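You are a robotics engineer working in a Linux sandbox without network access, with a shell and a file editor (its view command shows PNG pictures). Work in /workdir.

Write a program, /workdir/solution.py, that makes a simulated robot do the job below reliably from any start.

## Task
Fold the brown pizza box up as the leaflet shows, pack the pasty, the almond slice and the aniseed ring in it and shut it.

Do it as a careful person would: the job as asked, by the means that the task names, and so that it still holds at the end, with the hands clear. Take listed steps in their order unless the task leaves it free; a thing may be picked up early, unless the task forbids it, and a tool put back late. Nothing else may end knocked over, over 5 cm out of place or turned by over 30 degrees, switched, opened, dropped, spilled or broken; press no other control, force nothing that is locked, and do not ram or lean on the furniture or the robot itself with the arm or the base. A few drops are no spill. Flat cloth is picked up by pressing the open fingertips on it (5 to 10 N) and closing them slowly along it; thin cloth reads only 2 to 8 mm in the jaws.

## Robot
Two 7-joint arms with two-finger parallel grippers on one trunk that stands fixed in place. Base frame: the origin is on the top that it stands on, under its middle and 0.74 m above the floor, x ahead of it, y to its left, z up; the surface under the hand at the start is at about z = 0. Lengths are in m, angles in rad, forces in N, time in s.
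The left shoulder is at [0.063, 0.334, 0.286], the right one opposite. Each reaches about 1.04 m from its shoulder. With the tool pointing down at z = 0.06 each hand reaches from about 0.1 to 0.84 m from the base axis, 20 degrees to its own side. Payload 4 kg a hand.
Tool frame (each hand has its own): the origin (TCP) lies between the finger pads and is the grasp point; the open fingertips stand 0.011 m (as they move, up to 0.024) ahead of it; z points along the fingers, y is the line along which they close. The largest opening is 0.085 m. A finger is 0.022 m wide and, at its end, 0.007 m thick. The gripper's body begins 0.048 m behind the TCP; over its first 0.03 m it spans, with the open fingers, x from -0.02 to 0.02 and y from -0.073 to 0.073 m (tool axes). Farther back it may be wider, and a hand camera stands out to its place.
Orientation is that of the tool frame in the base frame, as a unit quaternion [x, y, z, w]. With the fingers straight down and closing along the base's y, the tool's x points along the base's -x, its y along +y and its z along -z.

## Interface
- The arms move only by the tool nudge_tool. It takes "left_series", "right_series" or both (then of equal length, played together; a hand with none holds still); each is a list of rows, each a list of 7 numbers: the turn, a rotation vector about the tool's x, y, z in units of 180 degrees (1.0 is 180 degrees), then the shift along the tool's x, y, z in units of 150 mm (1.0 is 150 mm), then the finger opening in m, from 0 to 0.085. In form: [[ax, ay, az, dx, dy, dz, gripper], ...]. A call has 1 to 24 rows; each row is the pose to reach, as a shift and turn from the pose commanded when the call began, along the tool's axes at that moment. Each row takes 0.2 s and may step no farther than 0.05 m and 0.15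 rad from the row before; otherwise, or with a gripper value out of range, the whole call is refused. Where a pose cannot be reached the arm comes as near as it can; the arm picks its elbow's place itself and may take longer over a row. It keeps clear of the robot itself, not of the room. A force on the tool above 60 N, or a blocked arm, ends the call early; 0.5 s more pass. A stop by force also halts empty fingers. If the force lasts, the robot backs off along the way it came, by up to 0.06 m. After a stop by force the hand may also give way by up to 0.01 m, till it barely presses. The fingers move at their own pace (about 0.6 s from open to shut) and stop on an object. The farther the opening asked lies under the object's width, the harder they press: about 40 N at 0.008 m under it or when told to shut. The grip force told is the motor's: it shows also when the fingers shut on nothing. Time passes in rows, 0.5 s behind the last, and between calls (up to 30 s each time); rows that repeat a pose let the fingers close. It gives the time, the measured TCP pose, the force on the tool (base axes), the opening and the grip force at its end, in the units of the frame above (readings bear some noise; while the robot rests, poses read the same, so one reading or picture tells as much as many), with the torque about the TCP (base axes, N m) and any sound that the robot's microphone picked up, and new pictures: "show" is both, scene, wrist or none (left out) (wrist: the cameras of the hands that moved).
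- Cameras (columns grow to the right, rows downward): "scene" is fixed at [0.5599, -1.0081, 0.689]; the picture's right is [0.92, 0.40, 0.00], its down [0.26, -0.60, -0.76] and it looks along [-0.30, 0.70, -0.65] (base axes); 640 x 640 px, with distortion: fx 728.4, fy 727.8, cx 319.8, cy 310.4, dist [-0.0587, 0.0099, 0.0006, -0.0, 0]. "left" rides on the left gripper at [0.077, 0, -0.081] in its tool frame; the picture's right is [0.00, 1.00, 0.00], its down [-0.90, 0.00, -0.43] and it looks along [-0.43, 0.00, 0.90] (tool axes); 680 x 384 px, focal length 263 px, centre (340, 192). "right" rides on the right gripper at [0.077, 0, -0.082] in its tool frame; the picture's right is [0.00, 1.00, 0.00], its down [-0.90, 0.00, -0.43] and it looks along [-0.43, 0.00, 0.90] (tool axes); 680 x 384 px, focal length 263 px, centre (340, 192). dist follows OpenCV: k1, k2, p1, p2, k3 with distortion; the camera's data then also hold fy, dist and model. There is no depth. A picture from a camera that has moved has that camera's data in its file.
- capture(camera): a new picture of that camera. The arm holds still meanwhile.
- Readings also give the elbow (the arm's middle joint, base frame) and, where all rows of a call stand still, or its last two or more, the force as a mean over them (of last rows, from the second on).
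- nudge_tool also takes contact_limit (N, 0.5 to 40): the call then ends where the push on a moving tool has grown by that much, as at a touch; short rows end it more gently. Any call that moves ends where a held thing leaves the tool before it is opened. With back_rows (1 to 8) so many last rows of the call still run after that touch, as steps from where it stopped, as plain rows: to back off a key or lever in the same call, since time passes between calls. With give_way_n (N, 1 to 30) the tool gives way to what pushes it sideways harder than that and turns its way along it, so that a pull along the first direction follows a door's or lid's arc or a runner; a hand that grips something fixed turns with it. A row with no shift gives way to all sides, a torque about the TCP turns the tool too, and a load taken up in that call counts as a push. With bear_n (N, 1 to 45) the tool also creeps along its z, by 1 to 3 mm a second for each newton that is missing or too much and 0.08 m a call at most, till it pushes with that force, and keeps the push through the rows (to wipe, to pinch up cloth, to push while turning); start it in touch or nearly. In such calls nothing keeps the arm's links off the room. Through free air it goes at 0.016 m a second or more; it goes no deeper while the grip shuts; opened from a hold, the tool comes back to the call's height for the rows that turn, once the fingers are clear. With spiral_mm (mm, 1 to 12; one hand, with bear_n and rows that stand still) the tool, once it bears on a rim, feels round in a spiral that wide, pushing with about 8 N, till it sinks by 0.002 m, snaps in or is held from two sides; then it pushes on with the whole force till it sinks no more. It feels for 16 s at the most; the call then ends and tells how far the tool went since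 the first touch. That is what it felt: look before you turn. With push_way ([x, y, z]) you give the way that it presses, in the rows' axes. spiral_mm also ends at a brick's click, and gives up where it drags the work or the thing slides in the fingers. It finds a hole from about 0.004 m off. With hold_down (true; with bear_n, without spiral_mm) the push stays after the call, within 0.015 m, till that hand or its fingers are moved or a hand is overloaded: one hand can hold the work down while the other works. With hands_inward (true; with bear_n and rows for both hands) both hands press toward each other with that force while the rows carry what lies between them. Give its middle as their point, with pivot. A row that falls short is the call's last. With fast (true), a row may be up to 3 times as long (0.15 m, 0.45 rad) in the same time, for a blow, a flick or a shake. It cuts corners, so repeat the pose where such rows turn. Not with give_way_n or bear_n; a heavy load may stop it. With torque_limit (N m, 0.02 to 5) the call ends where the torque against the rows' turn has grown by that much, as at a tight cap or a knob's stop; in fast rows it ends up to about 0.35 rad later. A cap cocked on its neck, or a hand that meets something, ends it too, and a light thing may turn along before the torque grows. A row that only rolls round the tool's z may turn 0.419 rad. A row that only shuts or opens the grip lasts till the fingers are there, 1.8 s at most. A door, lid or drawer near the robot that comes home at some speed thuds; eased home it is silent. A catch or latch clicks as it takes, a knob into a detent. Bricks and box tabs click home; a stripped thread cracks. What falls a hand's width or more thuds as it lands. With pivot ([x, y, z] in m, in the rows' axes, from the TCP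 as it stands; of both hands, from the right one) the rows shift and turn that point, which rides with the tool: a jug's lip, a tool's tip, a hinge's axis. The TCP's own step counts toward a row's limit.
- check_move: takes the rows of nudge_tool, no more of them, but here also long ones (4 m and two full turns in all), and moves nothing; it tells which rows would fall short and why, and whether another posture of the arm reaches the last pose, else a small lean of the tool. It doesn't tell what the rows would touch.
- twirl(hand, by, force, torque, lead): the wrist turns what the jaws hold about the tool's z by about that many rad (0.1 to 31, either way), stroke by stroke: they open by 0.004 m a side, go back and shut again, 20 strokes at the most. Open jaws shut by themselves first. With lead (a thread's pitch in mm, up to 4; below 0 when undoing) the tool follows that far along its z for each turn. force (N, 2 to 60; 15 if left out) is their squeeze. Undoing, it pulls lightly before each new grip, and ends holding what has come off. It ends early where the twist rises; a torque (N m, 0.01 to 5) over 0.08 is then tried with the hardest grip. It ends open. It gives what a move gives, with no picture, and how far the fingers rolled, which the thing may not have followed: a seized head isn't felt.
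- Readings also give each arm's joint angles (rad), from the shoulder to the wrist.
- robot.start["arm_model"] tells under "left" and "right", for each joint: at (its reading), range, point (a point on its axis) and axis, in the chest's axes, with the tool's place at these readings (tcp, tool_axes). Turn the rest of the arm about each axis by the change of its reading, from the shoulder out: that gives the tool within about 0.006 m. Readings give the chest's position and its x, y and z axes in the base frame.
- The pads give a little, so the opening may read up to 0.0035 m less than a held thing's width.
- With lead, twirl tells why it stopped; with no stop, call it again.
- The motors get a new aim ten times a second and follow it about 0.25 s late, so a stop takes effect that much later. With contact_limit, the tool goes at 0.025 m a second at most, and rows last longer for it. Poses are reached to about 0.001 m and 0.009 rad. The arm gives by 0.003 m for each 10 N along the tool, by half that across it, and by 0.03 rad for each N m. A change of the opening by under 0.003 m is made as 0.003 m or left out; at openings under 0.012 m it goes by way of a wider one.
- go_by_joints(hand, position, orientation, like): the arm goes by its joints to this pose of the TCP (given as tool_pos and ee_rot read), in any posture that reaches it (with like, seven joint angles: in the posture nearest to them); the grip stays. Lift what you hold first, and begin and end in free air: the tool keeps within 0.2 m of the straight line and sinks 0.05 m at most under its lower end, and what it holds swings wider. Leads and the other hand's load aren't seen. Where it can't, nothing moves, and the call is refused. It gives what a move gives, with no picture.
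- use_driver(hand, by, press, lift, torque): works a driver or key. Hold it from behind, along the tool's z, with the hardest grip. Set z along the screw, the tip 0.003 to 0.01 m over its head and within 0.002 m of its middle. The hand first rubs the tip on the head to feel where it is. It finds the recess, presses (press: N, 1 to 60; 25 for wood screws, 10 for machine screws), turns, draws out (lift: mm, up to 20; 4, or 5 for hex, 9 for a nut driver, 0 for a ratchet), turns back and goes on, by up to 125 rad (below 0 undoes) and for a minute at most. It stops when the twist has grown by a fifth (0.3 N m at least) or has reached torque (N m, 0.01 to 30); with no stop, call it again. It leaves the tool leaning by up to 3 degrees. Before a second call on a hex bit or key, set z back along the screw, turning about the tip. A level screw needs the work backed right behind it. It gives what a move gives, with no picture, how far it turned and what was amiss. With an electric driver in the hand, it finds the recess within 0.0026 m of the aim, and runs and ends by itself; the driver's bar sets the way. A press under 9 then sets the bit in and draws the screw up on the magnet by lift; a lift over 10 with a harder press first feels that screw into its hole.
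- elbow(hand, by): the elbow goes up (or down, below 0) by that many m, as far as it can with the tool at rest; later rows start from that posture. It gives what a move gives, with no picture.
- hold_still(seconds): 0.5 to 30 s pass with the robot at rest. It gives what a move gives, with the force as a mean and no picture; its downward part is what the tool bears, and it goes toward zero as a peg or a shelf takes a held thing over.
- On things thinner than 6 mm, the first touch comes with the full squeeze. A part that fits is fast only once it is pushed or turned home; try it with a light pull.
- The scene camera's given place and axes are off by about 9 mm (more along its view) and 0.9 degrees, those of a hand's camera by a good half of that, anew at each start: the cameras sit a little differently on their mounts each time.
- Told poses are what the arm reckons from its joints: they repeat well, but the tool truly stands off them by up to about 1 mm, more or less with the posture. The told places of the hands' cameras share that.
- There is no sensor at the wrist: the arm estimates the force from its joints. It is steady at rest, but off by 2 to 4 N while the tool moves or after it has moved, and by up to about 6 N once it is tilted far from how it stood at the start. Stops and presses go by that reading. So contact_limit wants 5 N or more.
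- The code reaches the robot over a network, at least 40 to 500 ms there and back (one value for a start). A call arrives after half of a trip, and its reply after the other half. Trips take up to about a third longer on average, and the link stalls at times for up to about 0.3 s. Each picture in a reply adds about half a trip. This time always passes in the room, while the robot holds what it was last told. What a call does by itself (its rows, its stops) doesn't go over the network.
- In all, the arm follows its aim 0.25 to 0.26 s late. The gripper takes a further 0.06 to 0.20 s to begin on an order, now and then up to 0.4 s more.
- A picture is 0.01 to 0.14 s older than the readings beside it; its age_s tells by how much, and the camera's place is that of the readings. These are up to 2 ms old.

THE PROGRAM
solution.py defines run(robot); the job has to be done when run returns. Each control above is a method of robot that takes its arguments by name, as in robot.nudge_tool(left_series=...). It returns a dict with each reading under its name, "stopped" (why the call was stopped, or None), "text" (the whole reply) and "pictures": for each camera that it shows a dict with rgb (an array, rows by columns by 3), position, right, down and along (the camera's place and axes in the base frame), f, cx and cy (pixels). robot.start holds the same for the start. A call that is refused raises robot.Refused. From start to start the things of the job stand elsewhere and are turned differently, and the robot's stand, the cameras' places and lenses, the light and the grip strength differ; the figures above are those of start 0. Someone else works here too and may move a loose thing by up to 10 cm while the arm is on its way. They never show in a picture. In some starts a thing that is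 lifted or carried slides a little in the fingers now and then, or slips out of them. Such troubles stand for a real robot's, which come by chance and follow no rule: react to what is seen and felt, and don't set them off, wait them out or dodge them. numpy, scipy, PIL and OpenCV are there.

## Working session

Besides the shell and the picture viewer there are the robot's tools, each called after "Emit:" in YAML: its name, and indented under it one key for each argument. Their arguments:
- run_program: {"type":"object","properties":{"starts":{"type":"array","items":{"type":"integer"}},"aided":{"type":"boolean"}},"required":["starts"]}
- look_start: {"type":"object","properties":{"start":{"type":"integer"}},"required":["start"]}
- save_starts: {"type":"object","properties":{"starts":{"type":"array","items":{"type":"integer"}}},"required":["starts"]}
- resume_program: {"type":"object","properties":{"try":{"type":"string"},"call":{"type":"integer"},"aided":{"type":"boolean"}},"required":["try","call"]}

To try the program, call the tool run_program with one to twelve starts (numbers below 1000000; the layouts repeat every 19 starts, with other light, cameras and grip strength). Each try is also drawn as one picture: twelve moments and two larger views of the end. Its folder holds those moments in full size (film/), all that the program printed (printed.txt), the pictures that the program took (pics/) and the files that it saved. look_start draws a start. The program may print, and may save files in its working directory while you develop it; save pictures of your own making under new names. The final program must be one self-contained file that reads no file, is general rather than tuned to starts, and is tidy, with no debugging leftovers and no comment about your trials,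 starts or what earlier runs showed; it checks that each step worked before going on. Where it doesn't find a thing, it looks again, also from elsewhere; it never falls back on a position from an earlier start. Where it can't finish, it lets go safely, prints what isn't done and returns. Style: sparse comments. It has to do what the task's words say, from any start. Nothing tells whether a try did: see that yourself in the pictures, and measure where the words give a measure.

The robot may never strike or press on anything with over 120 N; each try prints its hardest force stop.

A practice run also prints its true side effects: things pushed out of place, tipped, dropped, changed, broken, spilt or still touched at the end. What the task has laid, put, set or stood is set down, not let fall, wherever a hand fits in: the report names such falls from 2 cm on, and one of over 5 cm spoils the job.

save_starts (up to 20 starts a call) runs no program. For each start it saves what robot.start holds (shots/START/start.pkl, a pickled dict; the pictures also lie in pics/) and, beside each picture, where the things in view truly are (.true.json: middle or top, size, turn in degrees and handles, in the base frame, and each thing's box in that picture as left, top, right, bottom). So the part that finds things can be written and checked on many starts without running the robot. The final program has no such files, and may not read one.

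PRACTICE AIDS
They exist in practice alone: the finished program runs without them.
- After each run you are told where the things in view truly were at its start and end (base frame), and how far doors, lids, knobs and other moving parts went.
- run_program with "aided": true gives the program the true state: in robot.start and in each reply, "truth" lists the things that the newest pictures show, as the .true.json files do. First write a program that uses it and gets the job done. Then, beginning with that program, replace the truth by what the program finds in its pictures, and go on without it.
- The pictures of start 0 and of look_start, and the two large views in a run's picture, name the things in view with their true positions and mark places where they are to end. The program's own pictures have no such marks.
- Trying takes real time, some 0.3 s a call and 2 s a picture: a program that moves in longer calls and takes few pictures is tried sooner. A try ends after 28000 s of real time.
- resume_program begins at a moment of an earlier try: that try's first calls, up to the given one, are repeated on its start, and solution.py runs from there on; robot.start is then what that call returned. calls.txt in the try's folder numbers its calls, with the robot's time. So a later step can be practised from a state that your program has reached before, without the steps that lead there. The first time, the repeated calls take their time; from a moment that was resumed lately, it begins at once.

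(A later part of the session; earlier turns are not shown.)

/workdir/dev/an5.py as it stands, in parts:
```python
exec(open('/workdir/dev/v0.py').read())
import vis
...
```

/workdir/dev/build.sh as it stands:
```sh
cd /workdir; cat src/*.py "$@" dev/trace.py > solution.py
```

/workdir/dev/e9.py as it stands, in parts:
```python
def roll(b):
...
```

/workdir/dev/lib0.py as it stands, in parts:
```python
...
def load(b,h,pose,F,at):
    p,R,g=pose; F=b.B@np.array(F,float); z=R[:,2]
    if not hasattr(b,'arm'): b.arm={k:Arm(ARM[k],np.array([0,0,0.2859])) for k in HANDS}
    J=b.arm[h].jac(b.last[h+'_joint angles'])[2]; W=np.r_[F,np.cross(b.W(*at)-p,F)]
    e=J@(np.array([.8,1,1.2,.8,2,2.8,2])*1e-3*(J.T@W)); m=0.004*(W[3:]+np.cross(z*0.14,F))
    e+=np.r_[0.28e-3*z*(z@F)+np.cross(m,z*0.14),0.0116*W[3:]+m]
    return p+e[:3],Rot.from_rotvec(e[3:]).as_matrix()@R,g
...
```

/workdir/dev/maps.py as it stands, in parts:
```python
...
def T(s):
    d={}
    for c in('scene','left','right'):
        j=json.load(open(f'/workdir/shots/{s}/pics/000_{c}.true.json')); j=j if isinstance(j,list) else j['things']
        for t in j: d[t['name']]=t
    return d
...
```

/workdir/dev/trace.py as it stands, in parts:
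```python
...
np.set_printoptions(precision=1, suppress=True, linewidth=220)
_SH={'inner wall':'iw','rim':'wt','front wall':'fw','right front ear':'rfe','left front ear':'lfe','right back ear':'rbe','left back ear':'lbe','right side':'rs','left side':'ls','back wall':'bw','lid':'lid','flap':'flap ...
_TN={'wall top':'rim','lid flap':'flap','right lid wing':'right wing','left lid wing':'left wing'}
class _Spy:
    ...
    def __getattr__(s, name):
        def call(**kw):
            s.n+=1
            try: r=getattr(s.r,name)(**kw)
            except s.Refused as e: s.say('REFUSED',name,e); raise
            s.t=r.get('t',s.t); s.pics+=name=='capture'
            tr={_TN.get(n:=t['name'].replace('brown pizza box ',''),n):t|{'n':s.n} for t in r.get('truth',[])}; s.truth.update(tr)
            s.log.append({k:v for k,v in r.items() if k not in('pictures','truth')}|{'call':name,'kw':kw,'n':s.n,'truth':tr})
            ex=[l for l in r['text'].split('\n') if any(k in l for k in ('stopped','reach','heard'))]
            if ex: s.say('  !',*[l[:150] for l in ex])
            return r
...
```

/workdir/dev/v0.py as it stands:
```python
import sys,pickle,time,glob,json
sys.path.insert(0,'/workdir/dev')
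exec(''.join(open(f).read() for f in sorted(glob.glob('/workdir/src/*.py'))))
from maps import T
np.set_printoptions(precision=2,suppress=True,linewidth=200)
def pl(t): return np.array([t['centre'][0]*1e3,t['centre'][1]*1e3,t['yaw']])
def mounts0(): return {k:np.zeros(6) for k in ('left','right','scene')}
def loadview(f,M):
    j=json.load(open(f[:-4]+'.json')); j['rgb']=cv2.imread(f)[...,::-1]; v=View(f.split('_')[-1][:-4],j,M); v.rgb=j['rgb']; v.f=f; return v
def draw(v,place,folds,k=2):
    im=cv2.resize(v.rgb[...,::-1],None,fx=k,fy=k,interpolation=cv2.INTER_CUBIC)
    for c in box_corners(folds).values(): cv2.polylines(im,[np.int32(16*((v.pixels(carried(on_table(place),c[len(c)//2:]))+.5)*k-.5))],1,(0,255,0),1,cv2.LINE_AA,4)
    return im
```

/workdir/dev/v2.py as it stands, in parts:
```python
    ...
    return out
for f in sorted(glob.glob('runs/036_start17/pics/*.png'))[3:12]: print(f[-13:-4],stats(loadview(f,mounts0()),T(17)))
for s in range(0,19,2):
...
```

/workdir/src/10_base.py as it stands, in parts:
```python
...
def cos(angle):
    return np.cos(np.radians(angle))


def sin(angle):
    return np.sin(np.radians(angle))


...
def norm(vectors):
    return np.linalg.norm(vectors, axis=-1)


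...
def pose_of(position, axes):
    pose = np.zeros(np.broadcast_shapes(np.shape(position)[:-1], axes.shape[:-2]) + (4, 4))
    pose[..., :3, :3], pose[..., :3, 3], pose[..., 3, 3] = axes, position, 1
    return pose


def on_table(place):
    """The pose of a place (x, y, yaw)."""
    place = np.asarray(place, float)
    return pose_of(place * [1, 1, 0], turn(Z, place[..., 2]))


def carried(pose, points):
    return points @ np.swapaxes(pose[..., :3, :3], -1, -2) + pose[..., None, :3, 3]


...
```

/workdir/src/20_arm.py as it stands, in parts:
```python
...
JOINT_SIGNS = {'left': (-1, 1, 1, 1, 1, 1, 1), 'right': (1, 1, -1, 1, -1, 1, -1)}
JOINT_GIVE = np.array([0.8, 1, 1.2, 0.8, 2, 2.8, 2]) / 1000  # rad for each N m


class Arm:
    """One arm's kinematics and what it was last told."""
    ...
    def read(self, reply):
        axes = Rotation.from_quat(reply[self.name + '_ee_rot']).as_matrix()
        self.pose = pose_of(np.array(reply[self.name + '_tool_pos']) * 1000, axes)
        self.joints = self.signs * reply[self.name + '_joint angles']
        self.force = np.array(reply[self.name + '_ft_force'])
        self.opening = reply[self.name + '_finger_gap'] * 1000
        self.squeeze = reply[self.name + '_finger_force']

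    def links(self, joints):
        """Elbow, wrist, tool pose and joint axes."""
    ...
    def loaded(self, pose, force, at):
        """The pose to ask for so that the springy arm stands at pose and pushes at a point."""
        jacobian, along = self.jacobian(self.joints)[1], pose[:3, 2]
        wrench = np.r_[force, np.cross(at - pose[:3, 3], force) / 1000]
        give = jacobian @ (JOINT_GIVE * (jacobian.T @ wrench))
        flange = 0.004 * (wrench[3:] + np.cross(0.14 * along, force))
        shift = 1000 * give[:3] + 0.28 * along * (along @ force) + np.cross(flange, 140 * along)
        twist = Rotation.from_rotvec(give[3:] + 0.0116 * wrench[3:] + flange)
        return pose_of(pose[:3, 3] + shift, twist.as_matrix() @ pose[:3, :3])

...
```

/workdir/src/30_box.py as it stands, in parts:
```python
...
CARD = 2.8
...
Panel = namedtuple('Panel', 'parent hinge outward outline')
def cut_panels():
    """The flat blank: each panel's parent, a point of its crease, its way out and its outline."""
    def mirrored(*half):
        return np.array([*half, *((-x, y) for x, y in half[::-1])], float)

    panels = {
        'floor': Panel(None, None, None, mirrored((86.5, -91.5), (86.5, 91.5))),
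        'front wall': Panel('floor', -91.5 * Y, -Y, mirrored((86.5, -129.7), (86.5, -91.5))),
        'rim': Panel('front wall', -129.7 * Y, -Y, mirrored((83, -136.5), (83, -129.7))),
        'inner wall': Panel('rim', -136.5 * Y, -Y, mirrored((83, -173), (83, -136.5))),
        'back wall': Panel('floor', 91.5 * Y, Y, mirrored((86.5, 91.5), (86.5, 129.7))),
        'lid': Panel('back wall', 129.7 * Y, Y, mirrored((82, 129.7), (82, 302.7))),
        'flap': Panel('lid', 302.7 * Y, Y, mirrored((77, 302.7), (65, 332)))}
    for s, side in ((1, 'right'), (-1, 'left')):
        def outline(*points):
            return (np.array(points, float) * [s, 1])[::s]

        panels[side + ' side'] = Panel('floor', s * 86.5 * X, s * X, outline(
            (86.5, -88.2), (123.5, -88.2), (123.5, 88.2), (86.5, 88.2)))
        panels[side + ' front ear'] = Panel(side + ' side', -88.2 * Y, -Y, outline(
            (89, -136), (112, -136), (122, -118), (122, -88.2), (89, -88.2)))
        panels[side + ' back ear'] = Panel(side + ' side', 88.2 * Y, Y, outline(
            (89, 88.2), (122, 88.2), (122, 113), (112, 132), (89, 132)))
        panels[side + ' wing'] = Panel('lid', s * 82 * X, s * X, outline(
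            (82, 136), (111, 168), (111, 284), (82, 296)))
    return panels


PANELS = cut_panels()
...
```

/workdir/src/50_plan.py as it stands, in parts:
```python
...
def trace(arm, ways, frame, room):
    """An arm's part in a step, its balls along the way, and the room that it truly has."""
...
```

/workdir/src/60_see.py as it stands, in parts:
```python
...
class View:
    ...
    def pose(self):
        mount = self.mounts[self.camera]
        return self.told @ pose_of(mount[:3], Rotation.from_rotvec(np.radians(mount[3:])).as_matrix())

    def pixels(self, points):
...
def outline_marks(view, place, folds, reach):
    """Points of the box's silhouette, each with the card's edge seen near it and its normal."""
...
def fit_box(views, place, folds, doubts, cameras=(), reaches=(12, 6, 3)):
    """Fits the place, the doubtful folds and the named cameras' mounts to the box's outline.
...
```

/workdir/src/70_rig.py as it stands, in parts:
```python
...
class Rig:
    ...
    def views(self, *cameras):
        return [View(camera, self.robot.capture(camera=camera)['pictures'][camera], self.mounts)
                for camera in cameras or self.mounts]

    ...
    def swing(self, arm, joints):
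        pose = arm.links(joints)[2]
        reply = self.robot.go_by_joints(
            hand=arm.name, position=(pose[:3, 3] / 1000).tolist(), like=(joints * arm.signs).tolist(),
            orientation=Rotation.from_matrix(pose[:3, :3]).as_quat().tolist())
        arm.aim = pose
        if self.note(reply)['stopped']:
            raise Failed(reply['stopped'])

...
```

View /workdir/runs/037_start1/film.png

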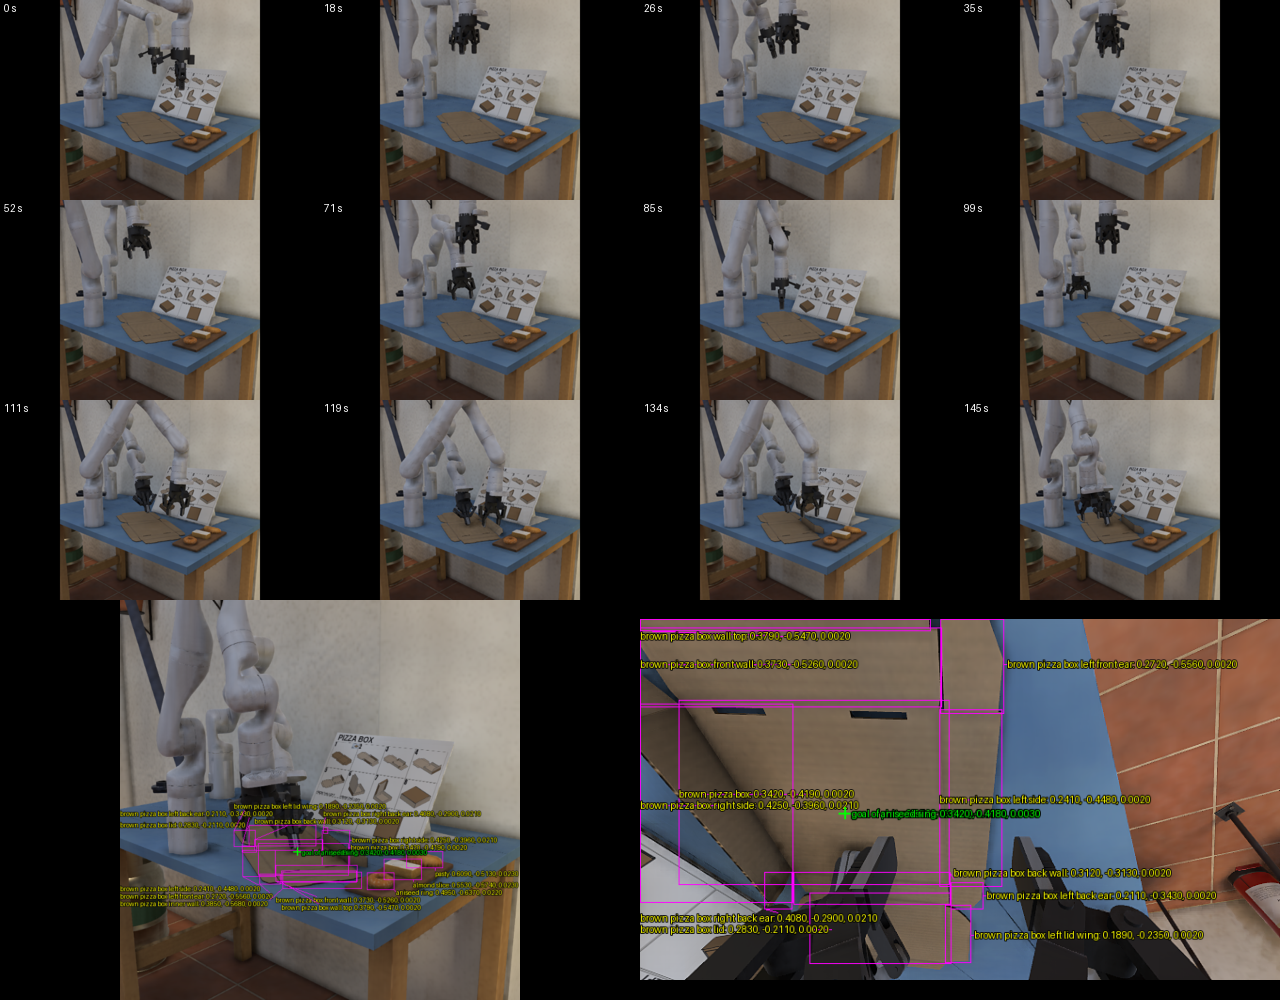

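```bash
cd /workdir; cat > dev/lg.py <<'E'
import sys,pickle,glob,numpy as np
np.set_printoptions(precision=1,suppress=True,linewidth=220)
d=glob.glob(f'/workdir/runs/{sys.argv[1]}*')[0]
log,snaps=pickle.load(open(d+'/log.pkl','rb'))
a,b=int(sys.argv[2]),int(sys.argv[3])
for r in log:
    if a<=r['n']<=b and 'left_tool_pos' in r and r['call']!='capture':
        sn=[s for s in snaps if s['n']<r['n']]; p=np.array(sn[-1]['place']) if sn else np.zeros(3)
        c,s=np.cos(np.radians(p[2])),np.sin(np.radians(p[2])); R=np.array([[c,-s,0],[s,c,0],[0,0,1]])
        o=f"#{r['n']} {r['t']:.0f} {r['call'][:5]} "
        for h in('left','right'):
            if h+'_series' in r['kw'] or r['kw'].get('hand')==h or len(sys.argv)>4:
                o+=f" {h[0]}{len(r['kw'].get(h+'_series',[]))}:{(np.array(r[h+'_tool_pos'])*1e3-p*[1,1,0])@R} F{np.array(r[h+'_ft_force'])@R} g{r[h+'_finger_gap']*1e3:.0f}/{r[h+'_finger_force']:.0f}"
                if len(sys.argv)>4 and sys.argv[4]=='q': o+=str(np.round(r[h+'_joint angles'],2).tolist())
        print(o,(r['stopped'] or '')[:60])
E
python dev/lg.py 037 40 57 q
```

```text
#43 114 nudge  l7:[ 0.  55.4 28. ] F[-6.   4.8 34.6] g0/31[1.15, 1.0, -0.05, 1.42, -0.26, 0.08, 0.36] r0:[104.2 -49.9  86.8] F[ 0.3 -0.8  0.3] g60/0[-0.21, 0.59, 0.03, 1.86, 0.04, 0.78, -1.07] 
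#44 119 nudge  l0:[-1.1 54.9 27.9] F[-9.2  2.7 33.7] g0/30[1.15, 1.0, -0.05, 1.42, -0.26, 0.08, 0.36] r24:[ 83.1 -49.8  36.3] F[ 5.5 -0.5 -3.4] g61/3[-0.21, 0.67, 0.05, 1.94, 0.03, 0.61, -1.04] 
#45 125 nudge  l0:[-1.  54.7 27.8] F[-9.2  2.4 33.4] g0/31[1.15, 1.0, -0.05, 1.42, -0.26, 0.08, 0.36] r24:[ 28.7 -49.1  33.6] F[ 5.   1.8 15.8] g62/6[-0.39, 0.6, -0.02, 2.16, 0.03, 0.39, -0.92] 
#46 130 nudge  l0:[-1.  54.7 27.9] F[-9.1  2.3 33.5] g0/30[1.15, 1.0, -0.05, 1.42, -0.26, 0.08, 0.36] r24:[ 76.8 -50.2  65.5] F[-0.2 -0.  -0.9] g60/0[-0.31, 0.56, -0.01, 2.02, 0.01, 0.56, -0.98] 
#47 131 nudge  l0:[-1.  54.7 27.9] F[-9.   2.3 33.4] g0/30[1.15, 1.0, -0.05, 1.42, -0.26, 0.08, 0.36] r1:[ 76.4 -49.8  84.2] F[ 0.3 -0.5 -0.6] g60/0[-0.31, 0.52, -0.01, 2.01, 0.0, 0.61, -0.97] 
#48 133 nudge  l7:[ 0.7 57.3 89.7] F[-1.6 -0.9 -1.5] g0/31[1.16, 0.89, -0.04, 1.44, -0.25, 0.15, 0.34] r0:[ 76.3 -49.8  83.7] F[ 0.4 -0.5 -0.6] g60/0[-0.31, 0.52, -0.01, 2.01, 0.0, 0.61, -0.97] 
#52 139 go_by  l0:[ 0.6 55.2 90.9] F[-1.3  0.9 -1. ] g0/30[1.16, 0.89, -0.04, 1.44, -0.25, 0.15, 0.34] r0:[-104.9  -43.8   88.3] F[ 0.2 -1.3 -0.4] g60/0[-0.9, 0.39, -0.0, 2.31, -0.27, 0.62, -0.15] 
#53 140 go_by  l0:[ 0.1 56.2 90.8] F[ 0.4  0.8 -0.9] g0/31[1.16, 0.89, -0.03, 1.44, -0.37, 0.16, 0.47] r0:[-104.8  -43.7   88.2] F[ 0.3 -1.3 -0.4] g60/0[-0.89, 0.39, -0.0, 2.31, -0.27, 0.62, -0.15] 
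#57 144 nudge  l7:[-0.6 56.  28.6] F[-1.8  0.7  3. ] g0/31[1.13, 1.0, -0.08, 1.43, -0.35, 0.08, 0.48] r0:[-103.1  -42.9   88.2] F[ 0.4 -1.5 -0.5] g60/0[-0.89, 0.39, -0.0, 2.31, -0.27, 0.62, -0.15] stopped in row 7 (left hand): the arm was blocked; the comma
```

```bash
cd /workdir; cat > /tmp/a.py <<'E'
import pickle,numpy as np
np.set_printoptions(precision=3,suppress=True,linewidth=220)
log,snaps=pickle.load(open('runs/037_start1/log.pkl','rb'))
for n in (43,57):
    r=log[n-1]; S=np.array(r['kw']['left_series']); S[:,:3]*=np.pi; S[:,3:6]*=150
    print(n); print(S[:,:6]-S[3,:6], np.linalg.norm(S[-1,3:6]-S[3,3:6]))
print(log[56]['text'])
E
python /tmp/a.py; grep -l "blocked" runs/*/printed.txt; grep -h "blocked" runs/*/printed.txt | head
```

```text
43
[[ -0.      0.     -0.     38.479   0.    -49.251]
 [ -0.      0.     -0.     21.24    0.    -27.186]
 [  0.      0.      0.      4.002   0.     -5.122]
 [  0.      0.      0.      0.      0.      0.   ]
 [  0.002  -0.02   -0.001  -9.004  -1.486   6.075]
 [  0.005  -0.044  -0.002 -19.509  -3.22   13.162]
 [  0.007  -0.068  -0.003 -30.014  -4.953  20.249]] 36.542830208294866
57
[[  0.      0.      0.     38.479   0.    -49.251]
 [  0.      0.      0.     21.24    0.    -27.186]
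 [  0.      0.      0.      4.002   0.     -5.122]
 [  0.      0.      0.      0.      0.      0.   ]
 [ -0.008  -0.021  -0.     -9.169   3.202   6.274]
 [ -0.017  -0.046  -0.    -19.866   6.937  13.593]
 [ -0.027  -0.071  -0.001 -30.562  10.673  20.912]] 38.53923001175933
t: 144.5
left_tool_pos: [0.325, -0.366, 0.0286]
left_ee_rot: [0.757, -0.571, 0.252, 0.194]
left_ft_force: [-1.9, 0.2, 3.0]
left_moment: [0.16, -0.45, 0.2]
left_finger_gap: 0.0
left_finger_force: 30.8
left_joint angles: [1.127, 1.004, -0.08, 1.428, -0.347, 0.075, 0.482]
left_elbow: [0.217, 0.012, 0.5121]
right_tool_pos: [0.2536, -0.4893, 0.0882]
right_ee_rot: [0.797, -0.593, -0.06, -0.098]
right_ft_force: [0.8, -1.3, -0.5]
right_moment: [0.27, -0.03, -0.01]
right_finger_gap: 0.0601
right_finger_force: 0.0
right_joint angles: [-0.894, 0.394, -0.003, 2.306, -0.274, 0.623, -0.152]
right_elbow: [0.1571, -0.4599, 0.6742]
left joints allow a turn about the tool's z of: [4.014, -4.363]
chest position: [-0.0001, -0.0001, 0.2858]
chest axes: [[1.0, 0.0, 0.0], [0.0, 1.0, 0.0], [0.0, 0.0, 1.0]]
stops so far: 1
stopped in row 7 (left hand): the arm was blocked; the commanded pose is now the measured one
runs/025_start1/printed.txt
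runs/026_start1/printed.txt
runs/032_start1/printed.txt
298s 10N: flap=102 box[  -7.5 -123.     2. ] y18.0 t0 | l tip[ -0.  -50.4  86.1] F[-1.9  1.7  2.1] g0.0 stops so far: 2, the hardest at 64 N stopped in row 2 (left hand): the arm was blocked; the commanded pose is now the measured one
290s eng0: bw=3 lid=14 flap=36 box[-8.3 14.3 14. ] y8.0 t7 | l tip[ 36.4 310.9  80.9] F[ 2.9 -1.6  0.9] g25.6 stops so far: 1 stopped in row 13 (left hand): the arm was blocked; the commanded pose is now the measured one
290s look:  box[-7.6 13.1 13. ] y7.0 t7 stops so far: 1 stopped in row 13 (left hand): the arm was blocked; the commanded pose is now the measured one
293s eng: wt=90 bw=6 flap=43 box[-1.9 -6.3 25. ] y-2.0 t15 | l tip[ 76.1 280.1  98.7] F[ 4.3 -5.9 -0.2] g27.9 stops so far: 2 stopped in row 8 (left hand): the arm was blocked; the commanded pose is now the measured one
293s look:  box[-1.6 -5.4 24. ] y-1.0 t15 stops so far: 2 stopped in row 8 (left hand): the arm was blocked; the commanded pose is now the measured one
303s back: lbe=98 bw=0 lid=67 flap=-1 rw=96 lw=98 box[ -7.1 -38.1  36. ] y-20.0 t24 | l tip[ 59.2 162.2 193. ] F[-0.3 -1.2 -0.7] g22.4 stops so far: 3 stopped in row 6 (left hand): the arm was blocked; the commanded pose is now the measured one
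303s look: rbe=98 box[ -6.2 -38.4  36. ] y-21.0 t24 stops so far: 3 stopped in row 6 (left hand): the arm was blocked; the commanded pose is now the measured one
285s STOP: iw=87 wt=92 rs=89 bw=8 lid=6 flap=44 box[-12.   26.6  18. ] y8.0 t8 | l tip[ 30.4 328.5 100.3] F[ 4.7 -2.1  0. ] g27.9 stops so far: 1 stopped in row 14 (left hand): the arm was blocked; the commanded pose is now the measured one
```

```bash
cd /workdir; cat > /tmp/a.py <<'E'
exec(open('/workdir/dev/v0.py').read())
log,snaps=pickle.load(open('runs/037_start1/log.pkl','rb'))
s=snaps[0]; M={k:np.array(v) for k,v in s['mounts'].items()}; place=np.array(s['place'])
def ortho(f,u0,u1,v0,v1,k=6):
    v=loadview('runs/037_start1/pics/'+f,M)
    U,V=np.meshgrid(np.arange(u0,u1,1/k),np.arange(v1,v0,-1/k))
    px=v.pixels(carried(on_table(place),np.dstack([U,V,U*0+CARD]).reshape(-1,3))).reshape(*U.shape,2).astype(np.float32)
    im=cv2.remap(v.rgb[...,::-1].copy(),px[...,0],px[...,1],cv2.INTER_CUBIC); im=cv2.convertScaleAbs(im,alpha=1.5)
    for p in PANELS.values(): cv2.polylines(im,[np.int32(16*k*(p.outline-[u0,v1])*[1,-1])],1,(0,255,0),1,cv2.LINE_AA,4)
    for u in range(-200,200,10):
        cv2.putText(im,str(u),(int((u-u0)*k),12),0,0.35,(255,255,255)); cv2.line(im,(int((u-u0)*k),0),(int((u-u0)*k),20),(255,255,255))
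    for w in range(-200,400,10):
        cv2.putText(im,str(w),(0,int((v1-w)*k)),0,0.35,(255,255,255)); cv2.line(im,(0,int((v1-w)*k)),(20,int((v1-w)*k)),(255,255,255))
    return im
a=np.hstack([ortho('033_right.png',10,135,-185,-70,5),ortho('038_right.png',10,135,75,190,5)])
b=np.hstack([ortho('042_left.png',10,135,110,225,5),ortho('044_left.png',10,135,230,345,5)])
cv2.imwrite('/tmp/o.png',np.vstack([a,b]))
E
OMP_NUM_THREADS=1 python /tmp/a.py
```

```text
(no output)
```

View /tmp/o.png

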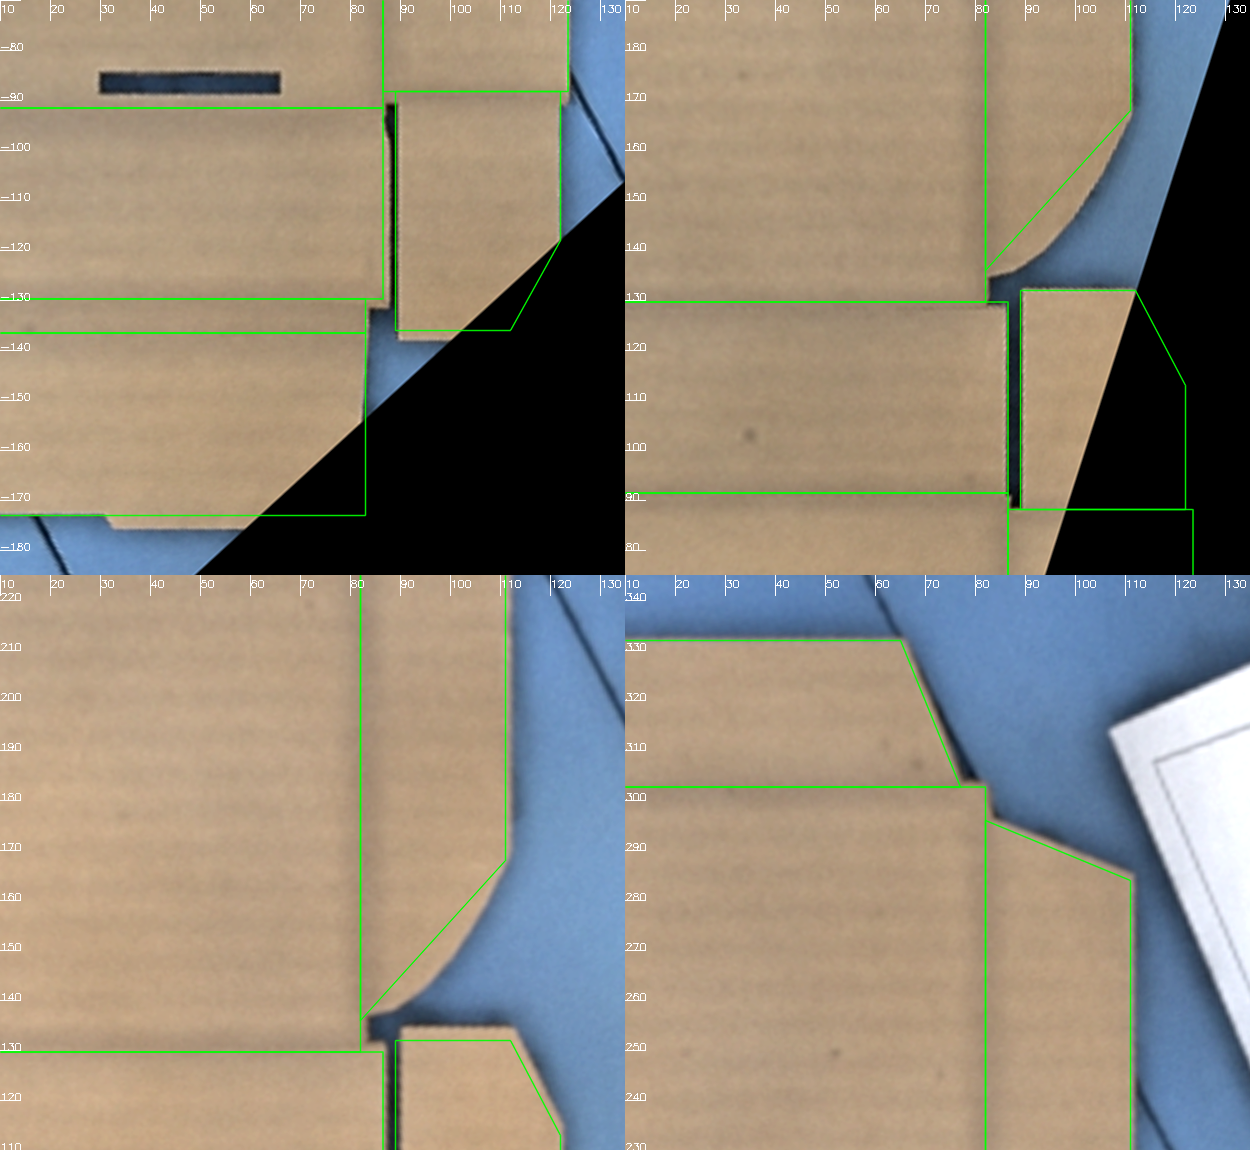

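```bash
cd /workdir; python - <<'E'
p='src/30_box.py'; s=open(p).read()
s=s.replace("mirrored((83, -173), (83, -136.5))","mirrored((81, -171.5), (83, -136.5))")
s=s.replace("(82, 136), (111, 168), (111, 284), (82, 296)))","(82, 134.5), (94, 141), (103, 152), (111, 168), (111, 284), (82, 296)))\n        panels[side + ' tab'] = Panel('inner wall', -171.5 * Y, -Y, outline(\n            (32, -174.3), (63, -174.3), (64.5, -171.5), (30.5, -171.5)))")
open(p,'w').write(s)
p='src/20_arm.py'; s=open(p).read()
s=s.replace("""        twist = Rotation.from_rotvec(give[3:] + 0.0116 * wrench[3:] + flange)
        return pose_of(pose[:3, 3] + shift, twist.as_matrix() @ pose[:3, :3])""","""        part = LONGEST_LEAD / max(LONGEST_LEAD, norm(shift))
        twist = Rotation.from_rotvec(part * (give[3:] + 0.0116 * wrench[3:] + flange))
        return pose_of(pose[:3, 3] + part * shift, twist.as_matrix() @ pose[:3, :3])""")
s=s.replace("/ 1000  # rad for each N m\n","/ 1000  # rad for each N m\nLONGEST_LEAD = 28  # an arm that lags its aim by much more counts as blocked\n")
open(p,'w').write(s)
p='dev/trace.py'; s=open(p).read()
s=s.replace("'left wing':'lw'}","'left wing':'lw','right tab':'rt','left tab':'lt'}")
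open(p,'w').write(s)
E
cat > /tmp/a.py <<'E'
exec(open('/workdir/dev/v0.py').read())
from collections import defaultdict
res=defaultdict(list)
for run,s,files in (('037_start1',1,slice(3,18)),('036_start17',17,slice(3,13)),('036_start4',4,slice(3,13))):
    M=mounts0(); views=[loadview(f,M) for f in sorted(glob.glob(f'runs/{run}/pics/*.png'))[files]]
    t=pl(T(s)['brown pizza box'])
    place,_,d=fit_box(views,t,{}, {},list(M),(16,8,4,3,3))
    print(run,place-t,d,*M.values())
    for v in views:
        ms=outline_marks(v,place,{},4); e=[]
        for name,p,edge,n in ms:
            P=carried(on_table(place),p[None]); r=(edge-v.pixels(P)[0])@n; e.append(r)
            if v.camera=='scene' or v.pose[2,3]>300: continue
            o=PANELS[name].outline; a=o; b=np.roll(o,-1,0); k=np.argmin(abs(norm(a-p[:2])+norm(b-p[:2])-norm(a-b))); al=(b[k]-a[k])/norm(b[k]-a[k]); out=np.array([al[1],-al[0],0])
            sc=(v.pixels(carried(on_table(place),(p+out)[None]))[0]-v.pixels(P)[0])@n
            mid=(a[k]+b[k])/2; res[name.replace('right ','').replace('left ',''),abs(mid[0]),mid[1]].append(r/sc)
        print('  ',v.f[-13:-4],len(e),np.round([v.pose[2,3],np.median(e),1.48*np.median(np.abs(e))],2),end='')
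    print()
for k,v in res.items(): print(k[0],float(k[1]),round(float(k[2]),1),len(v),np.round(np.percentile(v,[25,50,75]),1))
E
OMP_NUM_THREADS=1 python /tmp/a.py
```

```text
037_start1 [-2.22 -0.34  0.18] 0.08377662800950521 [-2.36 -1.15  2.39 -0.07  0.03 -0.13] [ 3.54  0.72 -1.28  0.57 -0.36  0.06] [-9.42  2.28 -8.15  0.75 -0.03  0.36]
   /007_left 63 [448.05   0.75   1.11]   008_right 304 [453.35   0.34   0.5 ]   009_scene 311 [390.58   0.     0.16]   /012_left 328 [435.76   0.23   0.61]   /015_left 264 [436.45   0.45   0.75]   019_right 332 [440.88   0.21   0.4 ]   022_right 267 [441.09   0.04   0.72]   025_right 182 [241.35   0.55   1.17]   /029_left 143 [236.44   1.42   2.1 ]   033_right 181 [171.45   0.17   0.66]   035_right 84 [171.55   0.65   1.04]   038_right 171 [171.37  -0.11   0.31]   /042_left 112 [166.14   0.11   0.88]   /044_left 98 [166.24  -0.02   0.23]   /047_left 62 [166.15   0.22   0.97]
036_start17 [ 2.81 -0.3   0.01] 0.2163109976780982 [ 1.24  1.07 -0.92  0.05  0.22 -0.01] [-3.61 -5.2  -6.24  0.12  0.69  0.25] [  8.85   6.75 -11.52   0.9    1.06  -0.44]
   /003_left 101 [462.49   0.03   0.18]   006_right 142 [415.5    0.03   0.18]   009_right 164 [415.08  -0.01   0.16]   012_right 19 [415.01   0.16   0.26]   015_right 68 [265.18   0.04   0.12]   017_right 125 [435.71   0.03   0.11]   /020_left 111 [412.19  -0.03   0.2 ]   /023_left 176 [411.49  -0.02   0.23]   /026_left 79 [411.79   0.12   0.33]   027_scene 148 [931.68  -0.05   0.24]
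036_start4 [ 0.85  2.63 -0.02] 0.10293238517908465 [ 0.29 -3.74 -3.75  0.65 -0.26  0.06] [-0.12  1.34 -6.76 -0.24  0.2   0.31] [-1.05  2.18 -3.49  0.59  0.13 -0.13]
   /003_left 138 [462.96  -0.14   0.46]   006_right 195 [419.07   0.12   0.32]   009_right 189 [418.38   0.02   0.3 ]   012_right 190 [418.48   0.02   0.3 ]   015_right 113 [268.77  -0.11   0.26]   017_right 218 [438.68   0.27   0.58]   /020_left 216 [412.79   0.06   0.34]   /023_left 94 [412.27   0.48   0.73]   /026_left 190 [412.88   0.18   0.34]   027_scene 244 [1204.67   -0.03    0.19]
inner wall 82.0 -154.0 34 [-0.7 -0.1  0.3]
inner wall 0.0 -171.5 45 [-0.2  0.   0.1]
lid 82.0 216.2 14 [-0.1  0.5  0.9]
lid 0.0 302.7 8 [-1.1 -0.1  0.6]
flap 71.0 317.4 46 [-0.8 -0.1  0.1]
flap 0.0 332.0 141 [-1.5 -1.   0. ]
wing 111.0 226.0 228 [0.  0.2 1.1]
wing 96.5 290.0 37 [-0.8 -0.4  0.3]
side 123.5 0.0 376 [-0.1  0.2  0.8]
front ear 122.0 -103.1 44 [-0.6  0.1  0.3]
front ear 117.0 -127.0 16 [-0.8 -0.5 -0.1]
front ear 100.5 -136.0 18 [0.3 0.5 0.6]
back ear 100.5 132.0 39 [0.8 1.3 1.6]
back ear 117.0 122.5 40 [-0.1  0.1  0.5]
back ear 122.0 100.6 44 [-0.5 -0.2  0.3]
wing 107.0 160.0 24 [-0.2  0.1  0.4]
wing 98.5 146.5 17 [-0.3  0.2  0.4]
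wing 88.0 137.8 13 [0.3 0.5 0.6]
tab 47.5 -174.3 25 [-0.2 -0.   0.2]
front ear 89.0 -112.1 3 [-0.6 -0.6 -0.4]
back wall 86.5 110.6 1 [-0.4 -0.4 -0.4]
back wall 0.0 129.7 1 [1.2 1.2 1.2]
```

```bash
cd /workdir; sed -i 's/(77, 302.7), (65, 332)/(77, 302.7), (65, 331.5)/; s/(112, 132), (89, 132)/(112, 133), (89, 133)/' src/30_box.py; cat > /tmp/a.py <<'E'
exec(open('/workdir/dev/v0.py').read())
log,snaps=pickle.load(open('runs/037_start1/log.pkl','rb'))
for a,b in zip(log[7:34],log[8:35]):
    if a['call']=='go_by_joints' and b['call']=='capture':
        h=a['kw']['hand']; print(b['n'],h,b.keys() if b['n']<11 else '', (np.array(a['kw']['position'])-a[h+'_tool_pos'])*1e3, b['text'][:100].replace('\n',' ') if b['n']<11 else '')
        f=sorted(glob.glob('runs/037_start1/pics/*.json'))[2+sum(r['call']=='capture' for r in log[:b['n']])]; j=json.load(open(f))
        R=Rotation.from_quat(a[h+'_ee_rot']).as_matrix(); print('    ',(np.array(j['position'])-a[h+'_tool_pos'])@R*1e3,np.array(j['along'])@R*1e3,j.get('age_s'),j['f'])
for s in (1,17,4):
    d=T(s); P={'right side':(86.5,0),'left side':(-86.5,0),'front wall':(0,-91.5),'back wall':(0,91.5),'lid':(0,129.7),'lid flap':(0,302.7)}
    print(s,[ (np.array(d['brown pizza box '+n]['pivot'])*1e3-carried(on_table(pl(d['brown pizza box'])),np.array([[*p,0]]))[0]).round(1).tolist() for n,p in P.items() if 'brown pizza box '+n in d])
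E
OMP_NUM_THREADS=1 python /tmp/a.py
```

```text
9 left dict_keys(['stopped', 'text', 'taken', 'call', 'kw', 'n', 'truth']) [-0.29  0.02  0.17] taken
     [ 75.38   0.31 -80.79] [-431.26   -1.88  902.25] 0.047 262.6
11 left  [ 0.13 -0.24 -0.13] 
     [ 77.46   0.96 -80.61] [-430.99   -0.78  902.39] 0.041 262.6
14 right  [-0.07  0.15  0.07] 
     [ 75.63  -0.02 -81.82] [-429.37   -0.68  903.11] 0.048 262.6
16 right  [ 0.08  0.26 -0.03] 
     [ 76.93   1.59 -81.97] [-430.16   -3.54  902.75] 0.015 262.6
18 right  [ 0.15 -0.05  0.1 ] 
     [ 75.74   0.62 -82.16] [-428.31    0.49  903.57] 0.047 262.6
21 left  [0.47 0.19 0.07] 
     [ 76.07   0.73 -81.24] [-430.95   -0.54  902.37] 0.036 262.6
24 right  [ 0.44 -0.49  0.1 ] 
     [ 76.15   1.42 -82.1 ] [-429.16   -2.22  903.2 ] 0.029 262.6
26 right  [0.13 0.58 0.1 ] 
     [ 75.76   0.79 -82.1 ] [-430.34    0.19  902.69] 0.023 262.6
28 right  [-0.18  0.19 -0.2 ] 
     [ 75.38   0.66 -82.  ] [-428.09   -1.39  903.72] 0.038 262.6
31 left  [ 0.06 -0.05 -0.13] 
     [ 76.05   1.04 -80.88] [-430.63   -1.73  902.57] 0.048 262.6
33 left  [ 0.43 -0.13 -0.13] 
     [ 76.55   1.15 -80.76] [-431.08   -0.67  902.33] 0.033 262.6
35 left  [ 0.24  0.15 -0.3 ] 
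     [ 76.64   0.97 -80.58] [-431.26    0.1   902.23] 0.022 262.6
1 [[-0.7, 0.7, 2.0], [0.2, 0.5, 2.0], [-1.1, -0.0, 2.0], [-1.5, -0.5, 2.0]]
17 []
4 [[0.0, 0.2, 2.0], [1.0, -0.2, 2.0], [0.6, 0.8, 2.0]]
```

```bash
cd /workdir; cat dev/s1.py | head -40; head -30 runs/037_start1/calls.txt | cut -c1-150; cat > /tmp/a.py <<'E'
exec(open('/workdir/dev/v0.py').read())
log,snaps=pickle.load(open('runs/037_start1/log.pkl','rb'))
F=sorted(glob.glob('runs/037_start1/pics/*.json')); k=2
for b in log:
    if b['call']!='capture': a=b; continue
    k+=1; h=b['kw']['camera']
    if h=='scene' or 9<b['n']<36: continue
    j=json.load(open(F[k])); R=Rotation.from_quat(a[h+'_ee_rot']).as_matrix(); print(b['n'],h,a['call'],a['kw'].get('hand'),(np.array(j['position'])-a[h+'_tool_pos'])@R*1e3,np.array(j['along'])@R*1e3)
st=pickle.load(open('shots/1/start.pkl','rb'))
for h in('left','right'):
    j=st['pictures'][h]; R=Rotation.from_quat(st[h+'_ee_rot']).as_matrix(); print(h,(np.array(j['position'])-st[h+'_tool_pos'])@R*1e3,np.array(j['along'])@R*1e3)
p=None
for b in log[:36]:
    if b['call']!='capture':
        if p and p['call']=='go_by_joints' and b['kw'].get('hand')!=p['kw']['hand']: h=p['kw']['hand']; print(b['n'],h,(np.array(b[h+'_tool_pos'])-p[h+'_tool_pos'])*1e3)
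        p=b
print(open(F[5]).read())
E
OMP_NUM_THREADS=1 python /tmp/a.py
```

```text
np.set_printoptions(precision=3,suppress=True,linewidth=200)
def run(robot):
    A={h:Arm(h,robot.start) for h in ('left','right')}
    def joints(h,p,R):
        a=A[h]; T=pose_of(np.array(p,float),R); q,sp=a.posture(T)
        try: r=robot.go_by_joints(hand=h,position=(T[:3,3]/1000).tolist(),orientation=Rotation.from_matrix(R).as_quat().tolist(),like=(q*a.signs).tolist())
        except robot.Refused as e: print('refused',h,p,e); return
        a.read(r); print(h,r['t'],r['stopped'],'dq',a.joints-q,'dp',a.pose[:3,3]-p,'fk',a.links(a.joints)[2][:3,3]-a.pose[:3,3])
        robot.capture(camera=h)
    up=lambda h:[[0,0,0,0,0,-(400-A[h].pose[2,3])/150*k/4,0.085] for k in (1,2,3,4)]
    robot.nudge_tool(right_series=up('right'))
    joints('left',(330,50,380),down(180))
    joints('right',(340,-400,330),down(-45))
    joints('right',(340,-400,330),down(-135))
    joints('right',(340,-400,330),down(110))
    joints('right',(340,-400,180),down(-70))
    joints('right',(360,-540,350),down(-60))
    joints('left',(270,-200,330),down(60))
    joints('left',(270,-200,330),down(-60))
    joints('left',(270,-200,330),down(150))
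    robot.capture(camera='scene')
1 1.3 s nudge_tool
2 2.6 s nudge_tool
3 10.2 s go_by_joints
4 18.1 s go_by_joints
5 18.4 s capture
6 18.7 s capture
7 19.1 s capture
8 26.4 s go_by_joints
9 26.7 s capture
10 34.7 s go_by_joints
11 35.0 s capture
12 39.2 s go_by_joints
13 43.4 s go_by_joints
14 43.6 s capture
15 52.5 s go_by_joints
16 52.7 s capture
17 64.1 s go_by_joints
18 64.3 s capture
19 67.7 s go_by_joints
20 71.1 s go_by_joints
21 71.3 s capture
22 75.9 s go_by_joints
23 79.5 s go_by_joints
24 79.7 s capture
25 81.7 s go_by_joints
26 81.9 s capture
27 85.3 s go_by_joints
28 85.5 s capture
29 89.8 s go_by_joints
30 93.5 s go_by_joints
5 left go_by_joints right [ 76.2    0.95 -80.84] [-428.93   -1.9   903.35]
6 right go_by_joints right [ 76.28   0.93 -82.05] [-430.3    -0.52  902.69]
9 left go_by_joints left [ 75.38   0.31 -80.79] [-431.26   -1.88  902.25]
40 left go_by_joints left [ 76.48   1.58 -80.97] [-430.16   -0.65  902.77]
41 right go_by_joints left [ 77.11   1.54 -82.15] [-430.71   -2.23  902.49]
49 left nudge_tool None [ 77.28   1.41 -81.24] [-429.19   -2.41  903.27]
50 right nudge_tool None [ 77.03   1.15 -82.25] [-430.42   -2.32  902.59]
54 left go_by_joints left [ 76.09   1.51 -81.26] [-430.42   -1.68  902.57]
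55 right go_by_joints left [ 76.68   1.36 -82.44] [-429.71   -1.5   902.91]
left [ 78.    -0.04 -80.7 ] [-430.8     0.24  902.4 ]
right [ 78.37  -0.44 -81.94] [-432.01   -0.16  901.94]
4 left [ 0.1 -0.1  0. ]
8 right [0. 0. 0.]
13 left [ 0.1 -0.3  0. ]
20 right [ 0.   0.2 -0.1]
23 left [ 0.1 -0.5 -0.1]
30 right [ 0.2  0.  -0.3]
36 left [ 0.3 -0.1 -0.2]
{"position": [0.3294, -1.5802, 0.3911], "right": [0.9984, -0.0572, 0.0], "down": [-0.012, -0.2094, -0.9777], "along": [0.0559, 0.9761, -0.2098], "f": 819.0, "cx": 319.8, "cy": 310.4, "fy": 818.4, "dist": [-0.0587, 0.0099, 0.0006, -0.0, 0], "model": "radial", "age_s": 0.038}
```

```bash
cd /workdir; cat > /tmp/a.py <<'E'
exec(open('/workdir/dev/v0.py').read())
log,snaps=pickle.load(open('runs/037_start1/log.pkl','rb'))
F=sorted(glob.glob('runs/037_start1/pics/*.json')); k=2
st=pickle.load(open('shots/1/start.pkl','rb'))
D={h:[(st,st['pictures'][h],0)] for h in ('left','right')}
for b in log:
    if b['call']!='capture': a=b; continue
    k+=1; h=b['kw']['camera']
    if h!='scene': D[h].append((a,json.load(open(F[k])),b['n']))
for h in D:
    A=[];y=[]
    for a,j,n in D[h]:
        R=Rotation.from_quat(a[h+'_ee_rot']).as_matrix(); A.append(np.c_[R,np.eye(3)]); y.append((np.array(j['position'])-a[h+'_tool_pos'])*1e3)
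    x=np.linalg.lstsq(np.vstack(A),np.hstack(y),rcond=None)[0]; print(h,x)
    arm=Arm(h,st)
    for (a,j,n),Ai,yi in zip(D[h],A,y):
        arm.read(a); print(n,yi-Ai@x, arm.pose[:3,3], arm.links(arm.joints)[2][:3,3]-arm.pose[:3,3])
E
OMP_NUM_THREADS=1 python /tmp/a.py
```

```text
left [ 76.9    0.06 -81.12  -1.21  -0.1   -0.34]
0 [ 0.11 -0.01 -0.08] [375.4 -14.4 236.5] [0.9  1.44 0.75]
5 [0.08 0.02 0.06] [282.5  86.6 369.8] [0.29 1.32 0.33]
9 [-0.18 -0.14 -0.38] [ 265.2 -220.8  340.7] [1.17 0.89 0.34]
11 [ 0.09 -0.04 -0.01] [ 344.5 -244.5  341. ] [ 1.7   0.14 -0.04]
21 [0.21 0.49 0.24] [ 307.3 -344.3  140.8] [ 0.82  0.35 -0.43]
31 [-0.02  0.27 -0.11] [ 333.5 -189.6   71. ] [ 1.47 -0.03  0.39]
33 [ 0.14 -0.23 -0.1 ] [288.2 -77.8  71. ] [ 0.8  0.3 -0.5]
35 [ 0.29 -0.13 -0.2 ] [161.8 -92.8  88.3] [ 0.55 -0.69  0.25]
40 [-0.32 -0.12 -0.03] [ 327.2 -365.    90.9] [ 1.31  0.12 -0.24]
49 [-0.02 -0.52  0.67] [ 327.5 -363.9   89.7] [ 1.08 -0.59  0.53]
54 [-0.38  0.39 -0.05] [ 326.7 -364.3   90.8] [ 1.15 -0.04  0.33]
right [ 76.87   0.03 -81.09  -1.28  -0.55   0.97]
0 [-0.21  0.07 -0.11] [ 457.1 -594.4  237.4] [-4.85  0.48  1.88]
6 [ 0.29  0.12 -0.02] [ 334.4 -513.2  369.8] [-1.81 -0.9  -0.35]
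14 [ 0.06 -0.1  -0.59] [ 272.1 -387.5  340.8] [-1.17 -1.21 -0.38]
16 [-0.15 -0.1  -0.09] [ 291.4 -315.   340.9] [ 0.17 -0.94  0.27]
18 [ 0.15 -0.04  0.1 ] [ 257.2 -390.1  157.9] [-3.64 -0.9   0.34]
24 [-0.04 -0.3   0.04] [ 378.5 -473.8   87.9] [-0.92 -1.26 -0.24]
26 [-0.06  0.44  0.03] [ 273.7 -507.3   87.9] [-1.04 -1.01  0.11]
28 [-0.21 -0.08 -0.05] [ 301.  -293.2   88.2] [ 0.5  -1.23 -0.  ]
41 [ 0.   -0.1   0.23] [ 458.2 -435.7   86.4] [-0.69 -0.87  0.61]
50 [0.26 0.06 0.19] [ 431.4 -443.9   83.7] [-0.92 -1.66 -0.5 ]
55 [-0.08  0.04  0.27] [ 253.6 -489.3   88.2] [-1.17 -1.54  0.48]
```

```bash
cd /workdir; cat > /tmp/a.py <<'E'
exec(open('/workdir/dev/v0.py').read())
for s in (0,1,4,17,9,12):
    st=pickle.load(open(f'shots/{s}/start.pkl','rb'))
    print(s,*[(np.array(st['pictures'][h]['position'])-st[h+'_tool_pos'])*1e3-Rotation.from_quat(st[h+'_ee_rot']).apply([77,0,-81]) for h in('left','right')],st['chest position'],st['pictures']['left']['f'])
M=mounts0(); views=[loadview(f,M) for f in sorted(glob.glob(f'runs/037_start1/pics/*.png'))[3:18]]
t=pl(T(1)['brown pizza box'])
place,_,d=fit_box(views,t,{}, {},list(M),(16,8,4,3,3))
for v in views:
    if v.camera=='scene': continue
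    m=M[v.camera].copy(); p,_,d=fit_box([v],place,{}, {},[],(6,3,3)); 
    e=[(edge-v.pixels(carried(on_table(p),q[None]))[0])@n for name,q,edge,n in outline_marks(v,p,{},4)]
    print(v.f[-13:-4],p-place,np.round([np.median(e),1.48*np.median(abs(e-np.median(e)))],2),np.degrees(np.arctan2(v.pose[1,0],v.pose[0,0])).round())
v=views[8]; im=draw(v,place,{},2)
for name,q,edge,n in outline_marks(v,place,{},4): cv2.circle(im,np.int32(16*((edge+.5)*2-.5)),24,(0,0,255),-1,cv2.LINE_AA,4)
cv2.imwrite('/tmp/o.png',im)
E
OMP_NUM_THREADS=1 python /tmp/a.py
```

```text
0 [ 1.1   0.25 -0.6 ] [0.9 0.8 1.1] [0.0001, -0.0001, 0.2859] 262.6
1 [-1.   -0.05 -0.3 ] [-1.36 -0.45  0.95] [-0.0001, -0.0001, 0.2858] 262.6
4 [ 0.4   1.06 -0.4 ] [-0.14  1.    0.95] [0.0, -0.0001, 0.2857] 262.6
17 [ 1.2 -0.7 -0.4] [ 1.26 -0.3   1.05] [0.0, 0.0, 0.2857] 262.6
9 [ 1.2  0.7 -0.5] [0.4  1.15 1.  ] [0.0001, 0.0001, 0.2859] 262.6
12 [ 1.1  -0.11  0.  ] [1.   0.39 0.8 ] [0.0, 0.0001, 0.2857] 262.6
/007_left [-1.01  1.28 -0.04] [0.01 0.12] -138.0
008_right [-0.01 -0.43 -0.03] [0.37 0.2 ] -124.0
/012_left [ 0.3   0.85 -0.1 ] [0.33 0.39] -90.0
/015_left [-0.98  0.99 -0.03] [0.47 0.2 ] 150.0
019_right [-0.1  -0.18 -0.01] [0.23 0.26] -60.0
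022_right [ 0.89 -0.17 -0.02] [0.38 0.18] -150.0
025_right [-0.6  -0.51  0.01] [0.02 0.52] -91.0
/029_left [-0.88 -0.59  0.19] [0.44 0.36] -150.0
033_right [0.49 0.   0.05] [-0.04  0.27] -120.0
035_right [-0.59 -0.06  0.13] [0.   0.33] -120.0
038_right [ 0.39 -0.95  0.04] [0.   0.21] -90.0
/042_left [ 0.42 -0.51 -0.  ] [0.18 0.51] -150.0
/044_left [0.32 0.14 0.04] [-0.01  0.18] -150.0
/047_left [-1.55 -0.3   0.01] [0.   0.15] -150.0
```

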